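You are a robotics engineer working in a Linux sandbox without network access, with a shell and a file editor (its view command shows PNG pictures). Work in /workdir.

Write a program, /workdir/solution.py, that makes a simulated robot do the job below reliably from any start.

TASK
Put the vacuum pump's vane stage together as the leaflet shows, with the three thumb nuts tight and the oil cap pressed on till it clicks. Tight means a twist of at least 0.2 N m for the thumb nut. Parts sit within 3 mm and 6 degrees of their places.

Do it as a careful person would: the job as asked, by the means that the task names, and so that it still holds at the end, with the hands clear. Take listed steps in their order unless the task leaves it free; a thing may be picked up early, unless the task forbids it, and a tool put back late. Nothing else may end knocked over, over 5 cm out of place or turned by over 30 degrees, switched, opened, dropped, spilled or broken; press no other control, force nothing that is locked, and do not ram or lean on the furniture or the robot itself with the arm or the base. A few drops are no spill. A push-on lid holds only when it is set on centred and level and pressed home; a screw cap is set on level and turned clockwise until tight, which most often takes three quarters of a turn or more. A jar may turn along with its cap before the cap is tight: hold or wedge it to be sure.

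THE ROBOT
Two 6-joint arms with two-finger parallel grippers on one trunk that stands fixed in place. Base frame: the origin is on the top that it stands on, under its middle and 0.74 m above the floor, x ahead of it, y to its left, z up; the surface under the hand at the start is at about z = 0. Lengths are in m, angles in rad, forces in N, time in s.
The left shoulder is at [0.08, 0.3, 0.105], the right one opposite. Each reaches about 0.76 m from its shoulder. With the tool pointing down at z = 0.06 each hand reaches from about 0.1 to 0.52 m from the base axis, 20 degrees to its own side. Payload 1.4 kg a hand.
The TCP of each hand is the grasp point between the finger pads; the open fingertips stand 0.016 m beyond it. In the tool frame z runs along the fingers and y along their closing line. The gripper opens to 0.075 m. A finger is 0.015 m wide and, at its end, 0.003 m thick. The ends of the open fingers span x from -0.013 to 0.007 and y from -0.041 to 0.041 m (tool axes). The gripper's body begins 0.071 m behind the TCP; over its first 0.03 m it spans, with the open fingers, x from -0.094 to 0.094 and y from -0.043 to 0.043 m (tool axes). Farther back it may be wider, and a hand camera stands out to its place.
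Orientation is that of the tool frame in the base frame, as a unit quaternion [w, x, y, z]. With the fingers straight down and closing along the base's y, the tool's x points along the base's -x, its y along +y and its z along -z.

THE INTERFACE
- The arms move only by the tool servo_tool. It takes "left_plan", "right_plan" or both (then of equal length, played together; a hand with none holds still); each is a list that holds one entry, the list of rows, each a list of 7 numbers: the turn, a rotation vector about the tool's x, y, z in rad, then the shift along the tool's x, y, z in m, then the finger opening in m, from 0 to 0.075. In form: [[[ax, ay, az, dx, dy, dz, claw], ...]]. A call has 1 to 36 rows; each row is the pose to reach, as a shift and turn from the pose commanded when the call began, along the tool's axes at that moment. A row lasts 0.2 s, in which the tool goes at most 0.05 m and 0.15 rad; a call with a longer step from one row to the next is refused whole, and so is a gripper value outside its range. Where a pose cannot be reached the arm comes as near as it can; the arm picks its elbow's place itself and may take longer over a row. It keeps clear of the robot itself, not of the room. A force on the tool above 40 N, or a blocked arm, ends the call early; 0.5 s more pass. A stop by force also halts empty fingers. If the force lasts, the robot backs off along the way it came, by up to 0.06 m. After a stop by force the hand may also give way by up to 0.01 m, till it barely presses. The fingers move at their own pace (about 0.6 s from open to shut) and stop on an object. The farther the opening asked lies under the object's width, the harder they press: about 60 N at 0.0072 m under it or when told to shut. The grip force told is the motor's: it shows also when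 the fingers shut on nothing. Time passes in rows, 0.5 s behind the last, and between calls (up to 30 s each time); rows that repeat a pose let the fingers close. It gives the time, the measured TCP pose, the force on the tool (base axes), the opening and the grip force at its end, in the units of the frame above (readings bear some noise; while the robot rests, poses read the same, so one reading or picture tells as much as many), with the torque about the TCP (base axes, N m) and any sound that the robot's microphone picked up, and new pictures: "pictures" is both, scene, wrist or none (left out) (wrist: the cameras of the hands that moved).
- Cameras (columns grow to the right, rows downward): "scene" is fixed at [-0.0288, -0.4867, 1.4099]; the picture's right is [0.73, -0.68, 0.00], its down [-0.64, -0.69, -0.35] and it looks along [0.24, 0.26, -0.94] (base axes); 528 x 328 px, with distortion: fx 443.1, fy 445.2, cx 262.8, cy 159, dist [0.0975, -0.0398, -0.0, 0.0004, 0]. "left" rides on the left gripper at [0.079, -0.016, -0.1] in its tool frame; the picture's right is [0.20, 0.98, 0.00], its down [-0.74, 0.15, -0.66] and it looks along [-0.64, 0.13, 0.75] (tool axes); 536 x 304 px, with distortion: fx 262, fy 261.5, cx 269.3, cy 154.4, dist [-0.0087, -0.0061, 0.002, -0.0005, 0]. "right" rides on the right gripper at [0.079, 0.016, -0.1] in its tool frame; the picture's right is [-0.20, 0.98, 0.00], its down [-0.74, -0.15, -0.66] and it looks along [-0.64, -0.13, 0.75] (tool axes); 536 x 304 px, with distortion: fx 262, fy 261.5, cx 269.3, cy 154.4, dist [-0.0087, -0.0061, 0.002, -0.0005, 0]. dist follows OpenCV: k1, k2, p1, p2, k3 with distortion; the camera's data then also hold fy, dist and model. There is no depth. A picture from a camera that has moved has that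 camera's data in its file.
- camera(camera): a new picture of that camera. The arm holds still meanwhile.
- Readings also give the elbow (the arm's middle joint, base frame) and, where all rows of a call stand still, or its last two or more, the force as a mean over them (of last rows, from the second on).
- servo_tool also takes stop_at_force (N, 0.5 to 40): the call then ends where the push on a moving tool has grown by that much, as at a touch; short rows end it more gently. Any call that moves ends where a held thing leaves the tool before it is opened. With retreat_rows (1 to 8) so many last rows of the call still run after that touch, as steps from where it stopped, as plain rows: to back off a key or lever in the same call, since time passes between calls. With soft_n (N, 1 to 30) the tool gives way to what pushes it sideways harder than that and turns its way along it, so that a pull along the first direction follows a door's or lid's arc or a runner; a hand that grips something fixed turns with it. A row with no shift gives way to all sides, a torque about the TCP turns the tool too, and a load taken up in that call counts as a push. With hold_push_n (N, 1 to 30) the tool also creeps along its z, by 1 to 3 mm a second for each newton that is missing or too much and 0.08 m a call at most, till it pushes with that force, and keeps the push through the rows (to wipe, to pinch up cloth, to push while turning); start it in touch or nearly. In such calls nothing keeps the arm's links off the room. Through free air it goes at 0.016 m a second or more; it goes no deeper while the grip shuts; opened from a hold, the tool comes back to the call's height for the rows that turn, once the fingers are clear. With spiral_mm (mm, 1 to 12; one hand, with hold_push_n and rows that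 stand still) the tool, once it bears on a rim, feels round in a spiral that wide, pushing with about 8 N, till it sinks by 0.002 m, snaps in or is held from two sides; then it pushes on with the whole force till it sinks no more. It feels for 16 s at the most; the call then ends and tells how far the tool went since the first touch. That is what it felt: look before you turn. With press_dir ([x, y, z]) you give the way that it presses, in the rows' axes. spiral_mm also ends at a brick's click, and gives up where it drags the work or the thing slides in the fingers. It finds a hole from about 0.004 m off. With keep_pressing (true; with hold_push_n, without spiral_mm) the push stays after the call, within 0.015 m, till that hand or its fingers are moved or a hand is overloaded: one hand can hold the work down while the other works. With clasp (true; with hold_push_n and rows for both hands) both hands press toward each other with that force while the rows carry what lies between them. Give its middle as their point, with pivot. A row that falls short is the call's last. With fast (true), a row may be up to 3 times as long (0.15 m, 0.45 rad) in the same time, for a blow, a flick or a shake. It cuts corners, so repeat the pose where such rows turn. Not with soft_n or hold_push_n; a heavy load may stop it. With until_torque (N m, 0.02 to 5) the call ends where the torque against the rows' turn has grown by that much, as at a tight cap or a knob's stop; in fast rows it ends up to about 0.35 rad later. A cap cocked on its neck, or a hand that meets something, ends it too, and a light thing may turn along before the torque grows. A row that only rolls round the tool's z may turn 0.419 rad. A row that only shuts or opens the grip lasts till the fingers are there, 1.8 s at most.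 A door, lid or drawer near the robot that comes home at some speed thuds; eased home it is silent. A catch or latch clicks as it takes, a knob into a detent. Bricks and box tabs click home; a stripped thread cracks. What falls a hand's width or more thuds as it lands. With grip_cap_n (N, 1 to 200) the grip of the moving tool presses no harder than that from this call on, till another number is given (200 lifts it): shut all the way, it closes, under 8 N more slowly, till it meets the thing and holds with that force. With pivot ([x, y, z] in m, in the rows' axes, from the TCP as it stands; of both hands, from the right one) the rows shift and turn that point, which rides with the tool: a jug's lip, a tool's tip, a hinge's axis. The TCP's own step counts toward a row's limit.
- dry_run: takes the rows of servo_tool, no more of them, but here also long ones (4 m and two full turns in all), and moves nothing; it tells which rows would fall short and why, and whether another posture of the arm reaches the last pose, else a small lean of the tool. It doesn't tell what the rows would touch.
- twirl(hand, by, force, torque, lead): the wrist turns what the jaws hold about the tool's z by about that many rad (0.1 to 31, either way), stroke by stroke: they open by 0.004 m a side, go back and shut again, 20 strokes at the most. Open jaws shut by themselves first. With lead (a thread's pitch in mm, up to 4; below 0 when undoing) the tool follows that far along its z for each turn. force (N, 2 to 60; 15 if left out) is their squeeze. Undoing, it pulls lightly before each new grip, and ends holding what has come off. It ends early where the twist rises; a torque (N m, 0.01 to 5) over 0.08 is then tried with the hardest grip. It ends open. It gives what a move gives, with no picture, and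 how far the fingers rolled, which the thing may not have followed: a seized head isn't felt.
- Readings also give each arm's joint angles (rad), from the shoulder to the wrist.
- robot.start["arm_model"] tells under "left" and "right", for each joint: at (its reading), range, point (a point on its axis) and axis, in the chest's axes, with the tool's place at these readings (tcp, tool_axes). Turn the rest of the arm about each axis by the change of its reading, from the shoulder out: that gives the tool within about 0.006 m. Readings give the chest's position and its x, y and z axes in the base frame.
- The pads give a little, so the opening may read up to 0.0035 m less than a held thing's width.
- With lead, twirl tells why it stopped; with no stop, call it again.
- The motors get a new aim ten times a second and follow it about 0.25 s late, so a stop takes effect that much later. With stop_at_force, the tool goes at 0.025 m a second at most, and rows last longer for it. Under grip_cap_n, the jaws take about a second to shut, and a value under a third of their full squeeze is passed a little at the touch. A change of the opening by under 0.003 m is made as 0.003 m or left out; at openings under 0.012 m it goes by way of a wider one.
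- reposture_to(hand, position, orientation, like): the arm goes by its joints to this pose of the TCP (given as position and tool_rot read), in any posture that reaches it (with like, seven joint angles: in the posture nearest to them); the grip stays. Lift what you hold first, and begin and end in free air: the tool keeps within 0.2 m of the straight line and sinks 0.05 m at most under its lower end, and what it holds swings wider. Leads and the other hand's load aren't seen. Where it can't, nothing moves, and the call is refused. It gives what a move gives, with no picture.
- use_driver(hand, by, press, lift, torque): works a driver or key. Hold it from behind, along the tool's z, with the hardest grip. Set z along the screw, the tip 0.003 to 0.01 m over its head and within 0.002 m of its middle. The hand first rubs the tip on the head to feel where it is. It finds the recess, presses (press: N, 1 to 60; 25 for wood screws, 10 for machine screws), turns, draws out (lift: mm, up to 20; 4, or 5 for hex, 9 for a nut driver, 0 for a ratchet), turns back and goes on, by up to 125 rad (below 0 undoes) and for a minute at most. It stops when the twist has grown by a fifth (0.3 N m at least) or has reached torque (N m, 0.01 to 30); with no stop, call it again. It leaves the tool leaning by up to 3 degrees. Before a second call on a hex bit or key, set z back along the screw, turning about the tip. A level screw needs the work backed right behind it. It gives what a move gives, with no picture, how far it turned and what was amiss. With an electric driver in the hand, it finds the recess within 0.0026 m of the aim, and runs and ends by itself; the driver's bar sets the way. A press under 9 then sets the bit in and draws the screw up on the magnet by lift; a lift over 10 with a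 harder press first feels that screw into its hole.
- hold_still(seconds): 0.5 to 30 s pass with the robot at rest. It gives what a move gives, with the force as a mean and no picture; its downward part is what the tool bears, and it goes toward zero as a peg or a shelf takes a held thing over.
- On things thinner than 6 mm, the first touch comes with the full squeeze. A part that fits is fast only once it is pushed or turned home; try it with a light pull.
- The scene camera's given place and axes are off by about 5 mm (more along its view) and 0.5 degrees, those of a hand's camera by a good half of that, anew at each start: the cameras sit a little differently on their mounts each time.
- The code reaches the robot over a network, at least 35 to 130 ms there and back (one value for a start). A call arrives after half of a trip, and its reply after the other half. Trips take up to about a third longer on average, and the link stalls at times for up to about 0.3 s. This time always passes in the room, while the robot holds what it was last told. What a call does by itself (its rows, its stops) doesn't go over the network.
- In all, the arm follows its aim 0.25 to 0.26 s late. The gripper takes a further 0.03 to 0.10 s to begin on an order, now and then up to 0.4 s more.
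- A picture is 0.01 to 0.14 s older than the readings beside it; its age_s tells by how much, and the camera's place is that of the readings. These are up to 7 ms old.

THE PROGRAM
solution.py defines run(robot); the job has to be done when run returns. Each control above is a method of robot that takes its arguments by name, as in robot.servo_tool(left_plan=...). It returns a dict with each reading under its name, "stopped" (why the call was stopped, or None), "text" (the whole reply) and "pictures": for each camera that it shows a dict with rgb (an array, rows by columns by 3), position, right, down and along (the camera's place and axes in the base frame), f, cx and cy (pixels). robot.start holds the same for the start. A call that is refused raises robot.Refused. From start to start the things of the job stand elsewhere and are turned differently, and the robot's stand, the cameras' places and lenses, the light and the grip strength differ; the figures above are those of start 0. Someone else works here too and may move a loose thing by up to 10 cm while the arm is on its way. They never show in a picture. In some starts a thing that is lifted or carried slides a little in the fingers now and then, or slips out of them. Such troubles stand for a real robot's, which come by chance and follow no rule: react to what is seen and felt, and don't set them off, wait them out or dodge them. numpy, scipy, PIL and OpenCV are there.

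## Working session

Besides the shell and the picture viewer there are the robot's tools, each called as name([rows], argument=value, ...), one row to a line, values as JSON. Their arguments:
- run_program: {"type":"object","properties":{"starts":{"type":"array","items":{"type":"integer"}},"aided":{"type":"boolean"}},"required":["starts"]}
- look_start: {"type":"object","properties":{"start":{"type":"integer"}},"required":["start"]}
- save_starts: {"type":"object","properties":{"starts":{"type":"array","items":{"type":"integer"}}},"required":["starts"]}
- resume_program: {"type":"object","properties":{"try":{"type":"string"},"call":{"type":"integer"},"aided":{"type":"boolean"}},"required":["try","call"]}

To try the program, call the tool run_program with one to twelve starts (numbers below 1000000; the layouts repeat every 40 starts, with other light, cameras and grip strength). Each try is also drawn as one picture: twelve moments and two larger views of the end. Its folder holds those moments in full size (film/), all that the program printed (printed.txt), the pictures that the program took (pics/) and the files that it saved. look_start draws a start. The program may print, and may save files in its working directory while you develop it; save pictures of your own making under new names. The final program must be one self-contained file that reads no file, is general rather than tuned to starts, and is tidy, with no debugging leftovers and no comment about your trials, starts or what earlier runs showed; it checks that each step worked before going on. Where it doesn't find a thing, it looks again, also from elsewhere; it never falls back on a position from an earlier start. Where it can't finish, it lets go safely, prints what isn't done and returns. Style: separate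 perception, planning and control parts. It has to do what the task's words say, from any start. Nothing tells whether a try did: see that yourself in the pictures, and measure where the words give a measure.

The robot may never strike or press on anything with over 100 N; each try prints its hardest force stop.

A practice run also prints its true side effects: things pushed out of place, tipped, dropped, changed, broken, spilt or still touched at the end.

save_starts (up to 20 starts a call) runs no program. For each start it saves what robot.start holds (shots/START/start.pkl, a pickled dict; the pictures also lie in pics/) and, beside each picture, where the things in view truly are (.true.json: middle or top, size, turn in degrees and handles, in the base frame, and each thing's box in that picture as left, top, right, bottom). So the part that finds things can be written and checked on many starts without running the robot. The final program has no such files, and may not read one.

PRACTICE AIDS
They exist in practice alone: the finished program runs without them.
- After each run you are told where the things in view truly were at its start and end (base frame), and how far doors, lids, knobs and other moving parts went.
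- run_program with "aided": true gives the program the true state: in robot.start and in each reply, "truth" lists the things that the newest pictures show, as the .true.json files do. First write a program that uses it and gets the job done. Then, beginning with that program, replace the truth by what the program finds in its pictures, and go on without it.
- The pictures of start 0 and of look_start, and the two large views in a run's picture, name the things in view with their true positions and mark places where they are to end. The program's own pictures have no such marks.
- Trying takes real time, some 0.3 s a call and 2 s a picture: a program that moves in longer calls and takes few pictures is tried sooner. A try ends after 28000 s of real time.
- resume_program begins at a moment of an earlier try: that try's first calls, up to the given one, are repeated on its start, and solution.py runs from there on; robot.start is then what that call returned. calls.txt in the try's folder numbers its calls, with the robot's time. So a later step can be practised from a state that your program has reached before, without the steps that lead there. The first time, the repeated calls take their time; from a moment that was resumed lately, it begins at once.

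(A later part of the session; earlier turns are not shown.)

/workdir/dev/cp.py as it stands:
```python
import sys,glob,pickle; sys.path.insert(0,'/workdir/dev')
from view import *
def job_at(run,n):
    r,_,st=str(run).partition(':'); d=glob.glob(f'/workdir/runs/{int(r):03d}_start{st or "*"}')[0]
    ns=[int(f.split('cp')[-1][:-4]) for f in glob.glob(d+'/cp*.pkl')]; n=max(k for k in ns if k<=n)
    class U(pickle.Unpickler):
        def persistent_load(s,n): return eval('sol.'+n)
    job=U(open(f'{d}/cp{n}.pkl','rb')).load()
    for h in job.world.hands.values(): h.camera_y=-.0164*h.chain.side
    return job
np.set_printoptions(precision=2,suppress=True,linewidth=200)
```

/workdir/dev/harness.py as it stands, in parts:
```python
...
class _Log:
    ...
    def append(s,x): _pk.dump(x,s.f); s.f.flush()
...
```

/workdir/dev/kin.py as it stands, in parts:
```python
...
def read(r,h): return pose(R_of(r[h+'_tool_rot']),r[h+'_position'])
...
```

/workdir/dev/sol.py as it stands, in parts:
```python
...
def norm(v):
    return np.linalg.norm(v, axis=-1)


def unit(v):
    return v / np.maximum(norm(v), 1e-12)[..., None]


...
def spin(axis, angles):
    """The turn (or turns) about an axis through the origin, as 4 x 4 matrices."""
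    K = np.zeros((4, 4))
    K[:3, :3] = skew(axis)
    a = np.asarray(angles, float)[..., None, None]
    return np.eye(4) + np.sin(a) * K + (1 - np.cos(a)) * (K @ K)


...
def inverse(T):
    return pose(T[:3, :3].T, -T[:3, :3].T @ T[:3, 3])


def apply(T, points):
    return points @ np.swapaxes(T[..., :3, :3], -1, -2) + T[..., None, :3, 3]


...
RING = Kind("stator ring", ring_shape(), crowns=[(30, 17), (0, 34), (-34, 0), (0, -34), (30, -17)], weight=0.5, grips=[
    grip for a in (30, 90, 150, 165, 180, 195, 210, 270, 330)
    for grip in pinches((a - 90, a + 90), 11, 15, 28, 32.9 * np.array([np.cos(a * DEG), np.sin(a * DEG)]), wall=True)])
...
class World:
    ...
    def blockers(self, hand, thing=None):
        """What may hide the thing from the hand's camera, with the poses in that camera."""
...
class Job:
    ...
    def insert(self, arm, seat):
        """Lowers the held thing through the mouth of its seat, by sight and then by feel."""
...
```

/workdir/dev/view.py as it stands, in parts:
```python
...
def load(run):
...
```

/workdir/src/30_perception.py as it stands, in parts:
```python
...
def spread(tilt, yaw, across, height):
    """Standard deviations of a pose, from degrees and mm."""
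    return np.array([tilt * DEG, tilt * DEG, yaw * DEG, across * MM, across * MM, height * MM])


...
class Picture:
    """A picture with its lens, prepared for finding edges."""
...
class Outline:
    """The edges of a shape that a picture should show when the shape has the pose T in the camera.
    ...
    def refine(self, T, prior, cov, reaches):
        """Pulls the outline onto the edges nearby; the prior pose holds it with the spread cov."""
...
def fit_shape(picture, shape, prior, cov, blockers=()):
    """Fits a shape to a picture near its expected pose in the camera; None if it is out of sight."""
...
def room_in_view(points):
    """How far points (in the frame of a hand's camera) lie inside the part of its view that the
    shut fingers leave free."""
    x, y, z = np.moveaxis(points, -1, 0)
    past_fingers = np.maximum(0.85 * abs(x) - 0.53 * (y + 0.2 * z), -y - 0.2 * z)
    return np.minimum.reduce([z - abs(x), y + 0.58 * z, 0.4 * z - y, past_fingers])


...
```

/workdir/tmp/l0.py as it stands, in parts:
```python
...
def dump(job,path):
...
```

```bash
cd /workdir && cat > tmp/l5.py <<'E'
import sys,time,glob,pickle; sys.path.insert(0,'/workdir/dev')
from cp import *
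def items(f):
    f=open(f,'rb'); out=[]
    while True:
        try: out.append(pickle.load(f))
        except Exception: return out
R=[]
for d in sorted(glob.glob('/workdir/runs/04[01]*')):
    EV=items(d+'/events.pkl'); LOG=items(d+'/calls.pkl')
    nh=min([e['n'] for e in EV if e['ev']=='sight' and e['name']=='stator ring' and e['held']]+[999])
    for e in EV:
        if e['ev']=='sight' and e['name']=='stator ring' and e['n']<=nh+3 and e['support']>.5:
            pic=Picture(LOG[e['n']][2]['pictures'][e['hand']],48); B=blockers(e); T=e['fit']
            F=[fit_shape(pic,RING.shape,T@spin(Z,k*np.pi/3),np.diag(spread(.5,.5,.5,.5)**2),B) for k in range(6)]
            s=np.array([f.support if f else 0 for f in F]); inview=np.mean(room_in_view(apply(T,RING.shape.corners))>-.008)
            R.append((s[0]-s[1:].max(),e['length']/Outline(pic,RING.shape,T).length,inview,norm(T[:3,3]),e['held'],e['length']))
R=np.array(R); pickle.dump(R,open('/workdir/tmp/l5.pkl','wb'))
for name,m in (('all',R[:,0]>-9),('held',R[:,4]==1),('free>.9',(R[:,1]>.9)&(R[:,4]==0)),('free>.9,inview>.85',(R[:,1]>.9)&(R[:,2]>.85)),('free>.9,len>700',(R[:,1]>.9)&(R[:,5]>700)&(R[:,4]==0))):
    print(name,m.sum(),np.quantile(R[m,0],[0,.02,.1,.5,.9]).round(3))
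E
python tmp/l5.py; grep -v "  see \|  dry\|reposture" runs/040_start55/trace.txt | awk -F'[][]' '$2>=205 && $2<=256' | sed -E 's/ M \[[^]]*\]//' | grep -v "servo_tool.*F \[[^]]*\] *$" | cut -c1-130 | grep -v "at grip"
```

```text
all 474 [-0.12 -0.04 -0.01  0.04  0.1 ]
held 40 [0.01 0.01 0.02 0.05 0.09]
free>.9 298 [-0.12 -0.05 -0.01  0.05  0.1 ]
free>.9,inview>.85 178 [-0.05 -0.01  0.02  0.05  0.07]
free>.9,len>700 194 [-0.05 -0.01  0.02  0.05  0.09]
[205]   camera right rows 0 t None gap None F None M None  {'taken': ''}
[205] TRUTH []
[205] TROUBLE it slipped out of the fingers
[208] found stator ring 0.78 1109 [528.6 -41.8  14. ] [-0. -0.  1.] 98
[215] grip stator ring left yaw -22 pitch 40 40 11 aside 0.0 open 27 room 25 0.03
[220] gap 9.9 11.0
[221] in hand [ 1.08  0.21  2.29  1.37 -0.03 -1.03]
[222] presented [ 1.2 -1.2  1. ] [ 7.6  3.8 62.1]
[224] at 61 [-0.  -0.6 -0.4] [ 0.3  0.2 60.1]
[225] at 44 [-0.7 -0.7  0. ] [ 0.6  0.5 51.4]
[227] spiral [ 2.2  0.1 -0.2] [ 1.   2.4 23.3]
[228] at 14 [ 0.1 -0.6  0.1] [ 0.9  1.5 17.9]
[230] pressed [ 0.1 -0.6 -0.2] [ 0.9  1.6 19.9]
[230] TROUBLE it sticks on the way in
[233] presented [0.7 0.6 0.6] [-1.2  3.8 13.2]
[235] at 4 [ 0.3 -0.4 -0.1] [0.8 1.7 7.8]
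[236] at 4 [-0.2  0.2 -0. ] [-0.3  1.5  3.8]
[237] at 4 [-0.6  0.  -0.3] [ 0.1 -0.7  4.4]
[238] at -2 [ 0.1 -0.2 -0.2] [1.1 0.7 0.3]
[241] grip stator ring left yaw 21 pitch 20 20 11 aside 0.0 open 27 room 1000 0.03
[246] gap 9.7 11.0
[247] in hand [ 0.99 -0.25  2.74  0.81 -0.23 -0.01]
[248] presented [ 0.1  0.3 -1. ] [-5.8 -2.4 67.9]
[250] at 61 [ 0.3 -0.2  0.2] [ 2.8 -0.6 59. ]
[251] at 55 [0.3 0.2 0. ] [ 1.1 -0.7 58.6]
[252] at 55 [0.7 0.4 0. ] [ 0.   0.6 56.1]
[253] at 44 [ 0.4  0.3 -0. ] [ 0.1  0.4 41.7]
[254] at 14 [ 0.1  0.1 -0.1] [-0.5  0.4 13.6]
[256] left True [0.3 0.3 0.1] [-0.1  0.   0.2]
[256] DONE stator ring
[256] CHECKPOINT
```

```bash
cd /workdir && python - <<'E'
import re
s=open('tmp/l5.py').read()
s=s.replace("            R.append(","            if s[0]-s[1:].max()<.005 and inview>.85 and e['length']>.8*Outline(pic,RING.shape,T).length: print(d[-11:],e['n'],s,round(e['length']),round(norm(T[:3,3])*1e3),round(unit(inverse(T)[:3,3])[2],2),[round(f.length) for f in F])\n            R.append(")
open('tmp/l5.py','w').write(s)
E
python tmp/l5.py
```

```text
040_start49 33 [0.77 0.75 0.74 0.76 0.77 0.77] 552 526 0.84 [550, 500, 486, 482, 490, 548]
040_start49 75 [0.67 0.67 0.65 0.66 0.65 0.66] 1585 248 0.87 [1602, 1519, 1445, 1430, 1424, 1459]
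040_start49 78 [0.55 0.53 0.53 0.56 0.53 0.54] 1103 259 0.35 [1105, 1079, 1034, 1007, 1103, 1103]
040_start49 86 [0.66 0.66 0.66 0.64 0.63 0.67] 1562 256 0.85 [1549, 1464, 1394, 1391, 1386, 1474]
040_start49 93 [0.66 0.66 0.66 0.65 0.65 0.66] 1575 246 0.86 [1577, 1537, 1409, 1409, 1385, 1417]
040_start49 96 [0.57 0.53 0.53 0.57 0.52 0.51] 1149 254 0.29 [1146, 1108, 1067, 1038, 1143, 1140]
040_start49 103 [0.56 0.57 0.54 0.56 0.56 0.56] 1180 254 0.31 [1176, 1134, 1097, 1067, 1159, 1161]
040_start55 180 [0.64 0.64 0.61 0.58 0.61 0.59] 794 351 0.2 [792, 817, 837, 796, 748, 780]
040_start55 181 [0.63 0.63 0.59 0.59 0.6  0.58] 850 350 0.2 [851, 864, 869, 836, 810, 834]
040_start55 182 [0.63 0.64 0.59 0.57 0.6  0.57] 806 352 0.2 [804, 827, 844, 810, 762, 792]
040_start55 183 [0.61 0.65 0.58 0.59 0.61 0.57] 861 352 0.2 [856, 877, 868, 839, 810, 844]
040_start55 184 [0.64 0.69 0.63 0.64 0.65 0.62] 825 352 0.2 [826, 838, 850, 821, 788, 812]
041_start69 29 [0.75 0.75 0.73 0.71 0.74 0.73] 680 372 0.41 [688, 682, 638, 622, 596, 676]
041_start69 45 [0.74 0.76 0.75 0.7  0.74 0.67] 512 349 0.36 [508, 512, 508, 448, 390, 480]
041_start69 46 [0.76 0.76 0.76 0.71 0.75 0.68] 500 347 0.35 [506, 504, 498, 438, 370, 482]
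041_start69 47 [0.74 0.75 0.75 0.69 0.73 0.67] 540 347 0.36 [540, 534, 538, 468, 416, 504]
041_start73 34 [0.71 0.72 0.69 0.67 0.7  0.7 ] 658 353 0.52 [664, 614, 576, 582, 574, 668]
all 474 [-0.12 -0.04 -0.01  0.04  0.1 ]
held 40 [0.01 0.01 0.02 0.05 0.09]
free>.9 298 [-0.12 -0.05 -0.01  0.05  0.1 ]
free>.9,inview>.85 178 [-0.05 -0.01  0.02  0.05  0.07]
free>.9,len>700 194 [-0.05 -0.01  0.02  0.05  0.09]
```

```bash
cd /workdir && cat > tmp/l5.py <<'E'
import sys,time,glob,pickle; sys.path.insert(0,'/workdir/dev')
from cp import *
def items(f):
    f=open(f,'rb'); out=[]
    while True:
        try: out.append(pickle.load(f))
        except Exception: return out
R=[]
for d in sorted(glob.glob('/workdir/runs/04[01]*')+glob.glob('/workdir/runs/036*')):
    EV=items(d+'/events.pkl'); LOG=items(d+'/calls.pkl')
    nh=min([e['n'] for e in EV if e['ev']=='sight' and e['name']=='stator ring' and e['held']]+[999])
    for e in EV:
        if e['ev']=='sight' and e['name']=='stator ring' and e['n']<nh and e['support']>.5:
            pic=Picture(LOG[e['n']][2]['pictures'][e['hand']],48); B=blockers(e); T=e['fit']
            F=[Outline(pic,RING.shape,T@spin(Z,k*np.pi/3),B) for k in range(6)]
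            if min(f.length for f in F)<24: continue
            F=[f.refine(T@spin(Z,k*np.pi/3),T@spin(Z,k*np.pi/3),np.diag(spread(.3,.3,.3,.3)**2),(1.5,)) for k,f in enumerate(F)]
            R.append((d[-11:],e['n'],unit(inverse(T)[:3,3])[2],norm(T[:3,3]),np.mean(room_in_view(apply(T,RING.shape.corners))>-.008),np.array([f.support for f in F]),np.array([f.length for f in F])))
pickle.dump(R,open('/workdir/tmp/l5.pkl','wb'))
E
python tmp/l5.py; cat > tmp/l6.py <<'E'
import pickle,numpy as np,collections
np.set_printoptions(precision=2,suppress=True,linewidth=200)
R=pickle.load(open('/workdir/tmp/l5.pkl','rb'))
for base in (0,.3,.4,.5):
  for fmin in (.5,.7):
    m=[]; tot=collections.defaultdict(lambda:np.zeros(6)); worst=0
    for d,n,f,dist,iv,s,l in R:
        if f>fmin:
            v=(s-base)*l if base else s*1000; m.append(v[0]-v[1:].max()); tot[d]+=v; worst=min(worst,tot[d][0]-tot[d][1:].max())
    print(base,fmin,len(m),np.quantile(m,[0,.02,.1,.5]).round(),'worst running',round(worst),'totals',np.sort([t[0]-t[1:].max() for t in tot.values()])[:6].round())
first={}
for d,n,f,dist,iv,s,l in R:
    if dist>.36 and iv>.85 and f>.75: first.setdefault(d,[]).append(s[0]-s[1:].max())
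print(np.sort(sum(first.values(),[]))[:12],len(sum(first.values(),[])))
E
python tmp/l6.py
```

```text
0 0.5 438 [-126.  -21.   -5.   57.] worst running -151 totals [ -9.  83. 120. 151. 253. 291.]
0 0.7 202 [-20. -12.   4.  59.] worst running -14 totals [ 55.  56.  68. 105. 142. 174.]
0.3 0.5 438 [-9. -4. -0. 34.] worst running -6 totals [ 67. 115. 178. 184. 239. 242.]
0.3 0.7 202 [-7. -4.  2. 35.] worst running -4 totals [ 38.  42.  88. 104. 128. 144.]
0.4 0.5 438 [-8. -4.  0. 40.] worst running -5 totals [ 68. 127. 195. 207. 282. 285.]
0.4 0.7 202 [-6. -3.  3. 38.] worst running -3 totals [ 38.  42.  89. 111. 136. 168.]
0.5 0.5 438 [-15.  -5.  -1.  45.] worst running -5 totals [ 69. 140. 212. 230. 324. 326.]
0.5 0.7 202 [-6. -3.  3. 42.] worst running -3 totals [ 38.  43.  89. 118. 145. 181.]
[-0.01  0.01  0.02  0.03  0.03  0.03  0.03  0.03  0.04  0.04  0.04  0.04] 55
```

```bash
cd /workdir && wc -l src/*.py && cat src/30_perception.py
```

```text
    28 src/00_head.py
     2 src/01_trace.py
   135 src/10_geometry.py
   304 src/20_shapes.py
   136 src/25_kinds.py
   390 src/30_perception.py
   291 src/35_world.py
   332 src/50_planning.py
   223 src/60_control.py
   473 src/70_job.py
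  2314 total
# ======================================================================================
# Perception: one Kalman filter holds the errors of both arms and the poses of all things.
# It is fed by fitting the edges of the shapes to the pictures.
# ======================================================================================

def spread(tilt, yaw, across, height):
    """Standard deviations of a pose, from degrees and mm."""
    return np.array([tilt * DEG, tilt * DEG, yaw * DEG, across * MM, across * MM, height * MM])


def level(T, sigma):
    """The covariance of the pose T, from standard deviations along the base's axes."""
    axes = np.kron(np.eye(2), T[:3, :3])
    return axes.T @ np.diag(np.square(sigma)) @ axes


def batches(count, size):
    return [slice(start, start + size) for start in range(0, count, size)]


class Belief:
    """The joint covariance of all estimates. Each estimate keeps its own mean."""

    def __init__(self):
        self.cov, self.members = np.zeros((0, 0)), []

    def add(self, member, size):
        self.cov = np.pad(self.cov, (0, size))
        self.members.append(member)
        return np.arange(len(self.cov) - size, len(self.cov))

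    def loosen(self, slot, sigma, keep=1.0):
        self.cov[slot] *= np.reshape(keep, (-1, 1))
        self.cov[:, slot] *= keep
        self.cov[slot, slot] += np.square(sigma)

    def relation(self, a, b):
        """The pose of frame b in frame a, and how it depends on the estimates."""
        Tb = b.pose()
        return inverse(a.pose()) @ Tb, adjoint(inverse(Tb)) @ (b.jacobian() - a.jacobian())

    def update(self, a, b, measured, information, pull=np.zeros(6)):
        """Takes in a measurement of the pose of b in a."""
        total = np.zeros(len(self.cov))
        for _ in range(3):
            T, J = self.relation(a, b)
            gain = self.cov @ J.T @ np.linalg.inv(np.eye(6) + information @ J @ self.cov @ J.T)
            step = gain @ (pull + information @ (untwist(inverse(T) @ measured) + J @ total)) - total
            for member in self.members:
                member.correct(step[member.slot])
            total += step
            if abs(step).max() < 2e-3:
                break
        self.cov -= gain @ information @ J @ self.cov
        self.cov = (self.cov + self.cov.T) / 2


class Frame:
    """An estimated pose, relative to a parent frame or to the base frame."""

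    def __init__(self, belief, parent=None, local=np.eye(4), sigma=np.zeros(6)):
        self.belief, self.slot = belief, belief.add(self, 6)
        self.put(parent, local, sigma)

    def put(self, parent, local, sigma):
        self.parent, self.local = parent, local
        self.belief.loosen(self.slot, 0.0, keep=0.0)
        self.belief.cov[np.ix_(self.slot, self.slot)] = level(self.pose(), sigma)

    def correct(self, step):
        self.local = self.local @ twist(step)

    def turn_by(self, change):
        """Gives the frame other axes in the same body."""
        cov, A = self.belief.cov, adjoint(inverse(change))
        self.local, cov[self.slot] = self.local @ change, A @ cov[self.slot]
        cov[:, self.slot] = cov[:, self.slot] @ A.T

    def pose(self):
        return self.local if self.parent is None else self.parent.pose() @ self.local

    def jacobian(self):
        J = np.zeros((6, len(self.belief.cov))) if self.parent is None else self.parent.jacobian()
        J[:, self.slot] += adjoint(self.pose())
        return J


class Hand:
    """Where the tool truly is: each joint differs from its reading by an offset, by sag under
    weight and by some slack that changes as the arm moves."""

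    SLACK = np.full(6, 2.5e-3)

    def __init__(self, belief, name):
        side = 1 if name == "left" else -1
        self.belief, self.name, self.chain = belief, name, Chain(side)
        self.slot, self.errors = belief.add(self, 18), np.zeros((3, 6))
        belief.loosen(self.slot, np.r_[np.full(6, 0.04), np.full(6, 0.04), self.SLACK])
        self.q, self.gap, self.held, self.held_gap, self.finger_looks = np.zeros(6), 0.075, None, 0.0, 0
        axes = Rotation.from_matrix(np.array([[0.203 * side, 0.9792, 0], [-0.7385, 0.1531 * side, -0.6567],
                                              [-0.643, 0.1333 * side, 0.7542]]).T).as_matrix()
        self.camera_y = -0.0164 * side
        self.camera = Frame(belief, self, pose(axes, [0.0787, self.camera_y, -0.1002]), spread(0.25, 0.25, 2.7, 2.7))

    def correct(self, step):
        self.errors += step.reshape(3, 6)

    def moved_to(self, q):
        keep = np.exp(-(abs(q - self.q) + 0.02 * np.tanh(norm(q - self.q) / 0.01)) / 0.25)
        self.errors[2] *= keep
        self.belief.loosen(self.slot[12:], self.SLACK * np.sqrt(1 - keep ** 2), keep)
        self.q = q

    def levers(self, q):
        """On each joint: the lever of the gripper's own weight, and the moment of its load in kg m."""
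        own = self.chain.lever(q, (-0.035, 0, -0.1))
        if self.held is None:
            return own, 0 * own
        return own, self.held.kind.weight * self.chain.lever(q, self.held.local[:3, 3] + 0.012 * self.held.local[:3, 2])

    def strain(self, q):
        own, load = self.levers(q)
        return own + load / 0.7

    def error(self, q):
        return self.errors[0] + self.errors[1] * self.strain(q) + self.errors[2]

    def pose_at(self, q):
        return self.chain.tool(q + self.error(q))

    def pose(self):
        return self.pose_at(self.q)

    def joints_for(self, T):
        """The joint readings at which the tool truly has the pose (or poses) T."""
        true = self.chain.joints(T)
        return true - self.error(true - self.error(true))

    def jacobian(self, q=None):
        q = self.q if q is None else q
        J = np.zeros((6, len(self.belief.cov)))
        by_joint = self.chain.jacobian(q + self.error(q), np.zeros(3))
        J[:, self.slot] = np.c_[by_joint, by_joint * self.strain(q), by_joint]
        return J

    def doubt(self, q, frame):
        """The standard deviation of the TCP's place against a frame, with the joints at q."""
        J = (adjoint(inverse(self.pose_at(q))) @ (frame.jacobian() - self.jacobian(q)))[3:]
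        return np.sqrt(np.trace(J @ self.belief.cov @ J.T))

    def fingers(self):
        return finger_shape(self.gap, self.camera.local[1, 3])


class Picture:
    """A picture with its lens, prepared for finding edges."""

    def __init__(self, data, covered_rows=0):
        self.rgb = data["rgb"].astype(np.float32)
        self.focal = np.float32([data["f"], data.get("fy", data["f"])])
        self.centre = np.float32([data["cx"], data["cy"]])
        self.dist = np.float32(data.get("dist", np.zeros(5)))
        self.size = np.array([self.rgb.shape[1], self.rgb.shape[0] - covered_rows])
        r, g, b = np.moveaxis(self.rgb, 2, 0)
        self.channels = np.dstack([cv2.GaussianBlur((r + g + b) / 3, (0, 0), 0.6),
                                   cv2.GaussianBlur(1.3 * (r - g), (0, 0), 0.9),
                                   cv2.GaussianBlur(0.4 * (r + g) - 0.8 * b, (0, 0), 0.9)])
        self.slopes = [cv2.Sobel(self.channels, -1, *d) / 8 for d in ((1, 0), (0, 1))]
        self.grain = max(0.6, float(np.median(norm(self.slopes[0]))))
        self.maps = {}

    def project(self, points):
        p = points[..., :2] / np.maximum(points[..., 2:], 1e-3)
        x, y = p[..., 0], p[..., 1]
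        k1, k2, p1, p2, _ = self.dist
        r2 = np.minimum(x * x + y * y, 2.0)
        k = 1 + k1 * r2 + k2 * r2 * r2
        bent = np.stack([x * k + 2 * p1 * x * y + p2 * (r2 + 2 * x * x), y * k + p1 * (r2 + 2 * y * y) + 2 * p2 * x * y], -1)
        return bent * self.focal + self.centre

    def shows(self, uv, border=2):
        return ((uv > border) & (uv < self.size - 1 - border)).all(-1)

    def sample(self, image, uv, interpolation=cv2.INTER_LINEAR):
        return cv2.remap(image, uv.astype(np.float32), None, interpolation, borderMode=cv2.BORDER_REPLICATE)

    def mask(self, colour):
        return colour(*cv2.split(cv2.GaussianBlur(self.rgb, (0, 0), 1.0))).astype(np.uint8)

    def shows_colour(self, colour, spots):
        """Whether a fair share of some spots, given in the camera's frame, have a colour close by."""
        u, v = np.moveaxis(np.clip(self.project(spots) + 0.5, 0, self.size - 1).astype(int), -1, 0)
        return cv2.dilate(self.mask(colour), np.ones((5, 5)))[v, u].mean(-1) > 0.7

    def nearest_edges(self, uv, normals, reach):
        """The offset of the best edge along each normal, and its weight from 0 (none) to 1."""
        offsets = np.arange(-reach - 1, reach + 1.01, 0.5)
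        beside = np.c_[-normals[:, 1], normals[:, 0]]
        line = uv[:, None] + offsets[:, None] * normals[:, None]
        profile = sum(self.sample(self.channels, line + k * beside[:, None], cv2.INTER_CUBIC) for k in (-1, 0, 1)) / 3
        slope = norm(profile[:, 2:] - profile[:, :-2])
        before, peak, after, offsets = slope[:, :-2], slope[:, 1:-1], slope[:, 2:], offsets[2:-2]
        is_edge = (peak >= before) & (peak > after) & (peak > 2 * self.grain)
        merit = is_edge * np.sqrt(peak) * np.exp(-0.5 * (offsets / (0.7 * reach)) ** 2)
        best = np.arange(len(uv)), merit.argmax(1)
        a, b, c = before[best], peak[best], after[best]
        return (offsets[best[1]] + 0.25 * (a - c) / np.minimum(a - 2 * b + c, -1e-6),
                is_edge[best] * b / (b + 4 * self.grain))

    def edge_maps(self, blur):
        """For eight directions of the normal: how much each pixel looks like such an edge."""
        if None not in self.maps:
            across = [norm(self.slopes[0] * np.cos(a) + self.slopes[1] * np.sin(a)) for a in np.arange(8) * np.pi / 8]
            strength = [np.maximum(across[k] - across[k - 4], 0).astype(np.float32) for k in range(8)]
            self.maps[None] = [s / (s + 4 * self.grain) for s in strength]
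        if blur not in self.maps:
            box = np.ones((2 * int(blur / 1.5) + 1,) * 2)
            maps = np.array([cv2.GaussianBlur(cv2.dilate(m, box), (0, 0), 0.7 * blur) for m in self.maps[None]])
            maps[:, [0, self.size[1] - 1]] = maps[:, :, [0, -1]] = 0.15
            self.maps[blur] = maps
        return self.maps[blur]

    def edge_score(self, uv, normals, blur):
        """The mean of the edge maps over the last axis of the points."""
        direction = np.round(np.arctan2(normals[..., 1], normals[..., 0]) * 8 / np.pi).astype(int) % 8
        u, v = (np.clip(uv[..., k] + 0.5, 0, self.size[k] - 1).astype(int) for k in (0, 1))
        return self.edge_maps(blur)[direction, v, u].mean(-1)


class Outline:
    """The edges of a shape that a picture should show when the shape has the pose T in the camera.
    Blockers are other shapes with their poses in the camera."""

    def __init__(self, picture, shape, T, blockers=(), most=700):
        self.picture = picture
        eye = inverse(T)[:3, 3]
        points, tangents = shape.edges(eye)
        seen = apply(T, points)
        uv = picture.project(seen)
        length = norm(picture.project(seen + MM * tangents @ T[:3, :3].T) - uv) * (seen[:, 2] > 0.03) * picture.shows(uv)
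        self.spacing = max(2.0, length.sum() / most)
        chosen = np.flatnonzero(np.diff(np.floor(np.cumsum(length) / self.spacing), prepend=0))
        chosen = chosen[~shape.hides(points[chosen], eye, -0.2 * MM)]
        for other, pose_of_other in blockers:
            into = inverse(pose_of_other)
            chosen = chosen[~other.hides(apply(into, seen[chosen]), into[:3, 3], 0.7 * MM)]
        self.points, self.tangents = points[chosen], tangents[chosen]
        self.length = len(chosen) * self.spacing

    def at(self, T):
        """Pixels, unit normals, and how the pixels move with a small twist of the shape."""
        seen = apply(T, self.points)
        depth = np.maximum(seen[:, 2], 0.02)
        lens = np.zeros((len(seen), 2, 3))
        lens[:, 0, 0] = lens[:, 1, 1] = 1
        lens[:, :, 2] = -seen[:, :2] / depth[:, None]
        by_shift = (lens * self.picture.focal[:, None] / depth[:, None, None]) @ T[:3, :3]
        along = unit(np.einsum("nij,nj->ni", by_shift, self.tangents))
        by_turn = np.cross(self.points[:, None], by_shift)
        return self.picture.project(seen), np.c_[along[:, 1], -along[:, 0]], np.concatenate([by_turn, by_shift], 2)

    def search(self, T, cov, count=3):
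        """The few poses, within the spread cov about T, that lay the outline best on edges."""
        uv, normals, J = (a[::max(1, len(self.points) // 160)] for a in self.at(T))
        root = np.linalg.cholesky(cov + 1e-12 * np.eye(6))
        _, pixels, ways = np.linalg.svd(np.einsum("ni,nij->nj", normals, J @ root) / np.sqrt(len(uv)), full_matrices=False)
        step = 1.5
        while np.prod(2 * np.floor(3.2 * pixels / step) + 1) > 60000:
            step *= 1.1
        axes = [np.arange(-n, n + 1) * step / max(p, 1e-9) for p, n in zip(pixels, np.floor(3.2 * pixels / step))]
        grid = np.stack(np.meshgrid(*axes), -1).reshape(-1, len(axes))
        grid = grid[norm(grid) < 3.5]
        twists = grid @ ways @ root.T
        score = np.concatenate([self.picture.edge_score(uv + np.tensordot(twists[batch], J, (1, 2)), normals, round(step / 1.5))
                                for batch in batches(len(grid), 500)]) * (1 - 0.012 * norm(grid) ** 2)
        found, least = [], 0.85 * score.max()
        while len(found) < count and score.max() >= least:
            best = score.argmax()
            found.append(T @ twist(twists[best]))
            score[norm((grid - grid[best]) * pixels) < 1.6 * step] = -1
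        return found

    def refine(self, T, prior, cov, reaches):
        """Pulls the outline onto the edges nearby; the prior pose holds it with the spread cov."""
        stiffness = np.linalg.inv(cov + 1e-12 * np.eye(6))
        for reach in reaches:
            uv, normals, J = self.at(T)
            offsets, weights = self.picture.nearest_edges(uv, normals, reach)
            J = np.einsum("ni,nij->nj", normals, J)
            step = np.zeros(6)
            for _ in range(2):
                robust = weights / (1 + ((offsets - J @ step) / (0.3 * reach)) ** 2)
                information = J.T @ (J * robust[:, None]) * self.spacing
                pull = J.T @ (robust * offsets) * self.spacing
                step = np.linalg.solve(information + stiffness, pull + stiffness @ untwist(inverse(T) @ prior))
            T = T @ twist(step)
        support = np.mean(np.minimum(1.5 * weights, 1) * np.exp(-0.5 * ((offsets - J @ step) / 0.6) ** 2))
        return Sighting(T, information, pull - information @ step, support, self.length)


class Sighting:
    """A pose fitted to a picture: how well it is pinned down, and what share of the outline agrees."""

    def __init__(self, T, information, pull, support, length):
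        soften = np.linalg.inv(np.eye(6) + information * spread(0.06, 0.06, 0.08, 0.08) ** 2)
        self.T, self.information, self.pull = T, soften @ information, soften @ pull
        self.support, self.length = support, length

    def surprise(self, prior, cov):
        """How badly this disagrees with a prior pose of the spread cov (a chi-square)."""
        miss = untwist(inverse(prior) @ self.T)
        return miss @ np.linalg.solve(np.eye(6) + self.information @ cov, self.information @ miss)


def fit_shape(picture, shape, prior, cov, blockers=()):
    """Fits a shape to a picture near its expected pose in the camera; None if it is out of sight."""
    outline = Outline(picture, shape, prior, blockers)
    if outline.length < 24:
        return None
    tries = [outline.refine(T, prior, cov, (3, 2)) for T in outline.search(prior, cov)]
    best = max(tries, key=lambda t: t.support - t.surprise(prior, cov) / outline.length)
    outline = Outline(picture, shape, best.T, blockers)
    return outline.refine(best.T, prior, cov, (2, 1.5, 1.5)) if outline.length >= 24 else None


def room_in_view(points):
    """How far points (in the frame of a hand's camera) lie inside the part of its view that the
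    shut fingers leave free."""
    x, y, z = np.moveaxis(points, -1, 0)
    past_fingers = np.maximum(0.85 * abs(x) - 0.53 * (y + 0.2 * z), -y - 0.2 * z)
    return np.minimum.reduce([z - abs(x), y + 0.58 * z, 0.4 * z - y, past_fingers])


def upper_edges(shape, rest):
    """The points and tangents of the edges of a resting shape that show from above, well mixed."""
    eye = apply(inverse(rest), 10 * Z[None])[0]
    points, tangents = shape.edges(eye)
    upper = np.flatnonzero(~shape.hides(points + 3 * MM * unit(eye), eye, 0.1 * MM))
    upper = upper[np.argsort(np.arange(len(upper)) * 0.618 % 1)]
    return points[upper], tangents[upper]


def scan(picture, camera, points, tangents, places, turns, count, facing=-2.0):
    """The few placements, each one of the places and turns, that lay some edges best on edges of the
    picture. facing is the least cosine between the turned z axis and the way to the camera."""
    into = inverse(camera)
    offsets = (apply(turns, points[:150]) @ into[:3, :3].T).astype(np.float32)
    ways = (tangents[:150] @ np.swapaxes(into[:3, :3] @ turns[:, :3, :3], 1, 2)).astype(np.float32)
    origins = apply(into, places).astype(np.float32)
    place, turn = np.nonzero(np.float32(unit(camera[:3, 3] - places)) @ np.float32(turns[:, :3, 2].T) > facing)
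    for used, kept in ((6, 60000), (20, 4000), (150, 1000)) if len(place) else ():
        scores = []
        for batch in batches(len(place), 40000 // used):
            seen, way = origins[place[batch], None] + offsets[turn[batch], :used], ways[turn[batch], :used]
            along = way[..., :2] * seen[..., 2:] - seen[..., :2] * way[..., 2:]
            scores.append(picture.edge_score(picture.project(seen), along[..., ::-1] * np.float32([1, -1]), 2))
        score = np.concatenate(scores)
        best = np.flatnonzero(score >= np.quantile(score, max(0.0, 1 - kept / len(score))))
        best = best[np.argsort(-score[best])]
        place, turn = place[best], turn[best]
    found, apart = [], 0.008 + 0.05 * np.ptp(points, axis=0).max()
    while len(found) < count and len(place):
        found.append(shift(places[place[0]]) @ turns[turn[0]])
        turned = norm(turns[turn, :3, :3] - turns[turn[0], :3, :3]).max(1)
        other = (norm(places[place] - places[place[0]]) > apart) | (turned > 0.39)
        place, turn = place[other], turn[other]
    return found


def leaning_discs(picture, camera, shape, places):
    """Rough poses of a lugged disc at any tilt, with its middle at one of the places. Its circles tell
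    its axis, and then the lugs tell its turn about that."""
    points, tangents = upper_edges(shape, np.eye(4))
    circles = abs((unit(points * [1, 1, 0]) * tangents).sum(1)) < 1e-6
    axes = np.concatenate([spin(Z, np.arange(0, 2 * np.pi - 0.1, 0.2 / np.sin(tilt))) @ spin(X, tilt)
                           for tilt in np.arange(0.2, 2, 0.2)]) @ shift(-shape.middle * Z)
    return [T for rough in scan(picture, camera, points[circles], tangents[circles], places, axes, 10, facing=0.35)
            for T in scan(picture, camera, points, tangents, np.zeros((1, 3)), rough @ spin(Z, np.arange(0, 360, 3) * DEG), 1)]


def lying_pins(picture, camera):
    """The poses of pins that lie on the table. Their sides mirror it, but a bright streak runs along each."""
    found = []
    for border in cv2.findContours(picture.mask(glinting), cv2.RETR_LIST, cv2.CHAIN_APPROX_NONE)[0]:
        rays = np.c_[(border[:, 0] - picture.centre) / picture.focal, np.ones(len(border))] @ camera[:3, :3].T
        points = camera[:3, 3] + rays * (0.006 - camera[2, 3]) / np.minimum(rays[:, 2:], -0.1)
        (x, y), (a, b), degrees = cv2.minAreaRect(np.float32(points[:, :2]))
        if 0.029 < max(a, b) < 0.039 and min(a, b) < 0.0095 and picture.shows(border).all():
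            found.append(shift(x, y, 0) @ spin(Z, -((90 * (a > b) - degrees) % 180) * DEG) @ PIN.rests[1])
    return found
```

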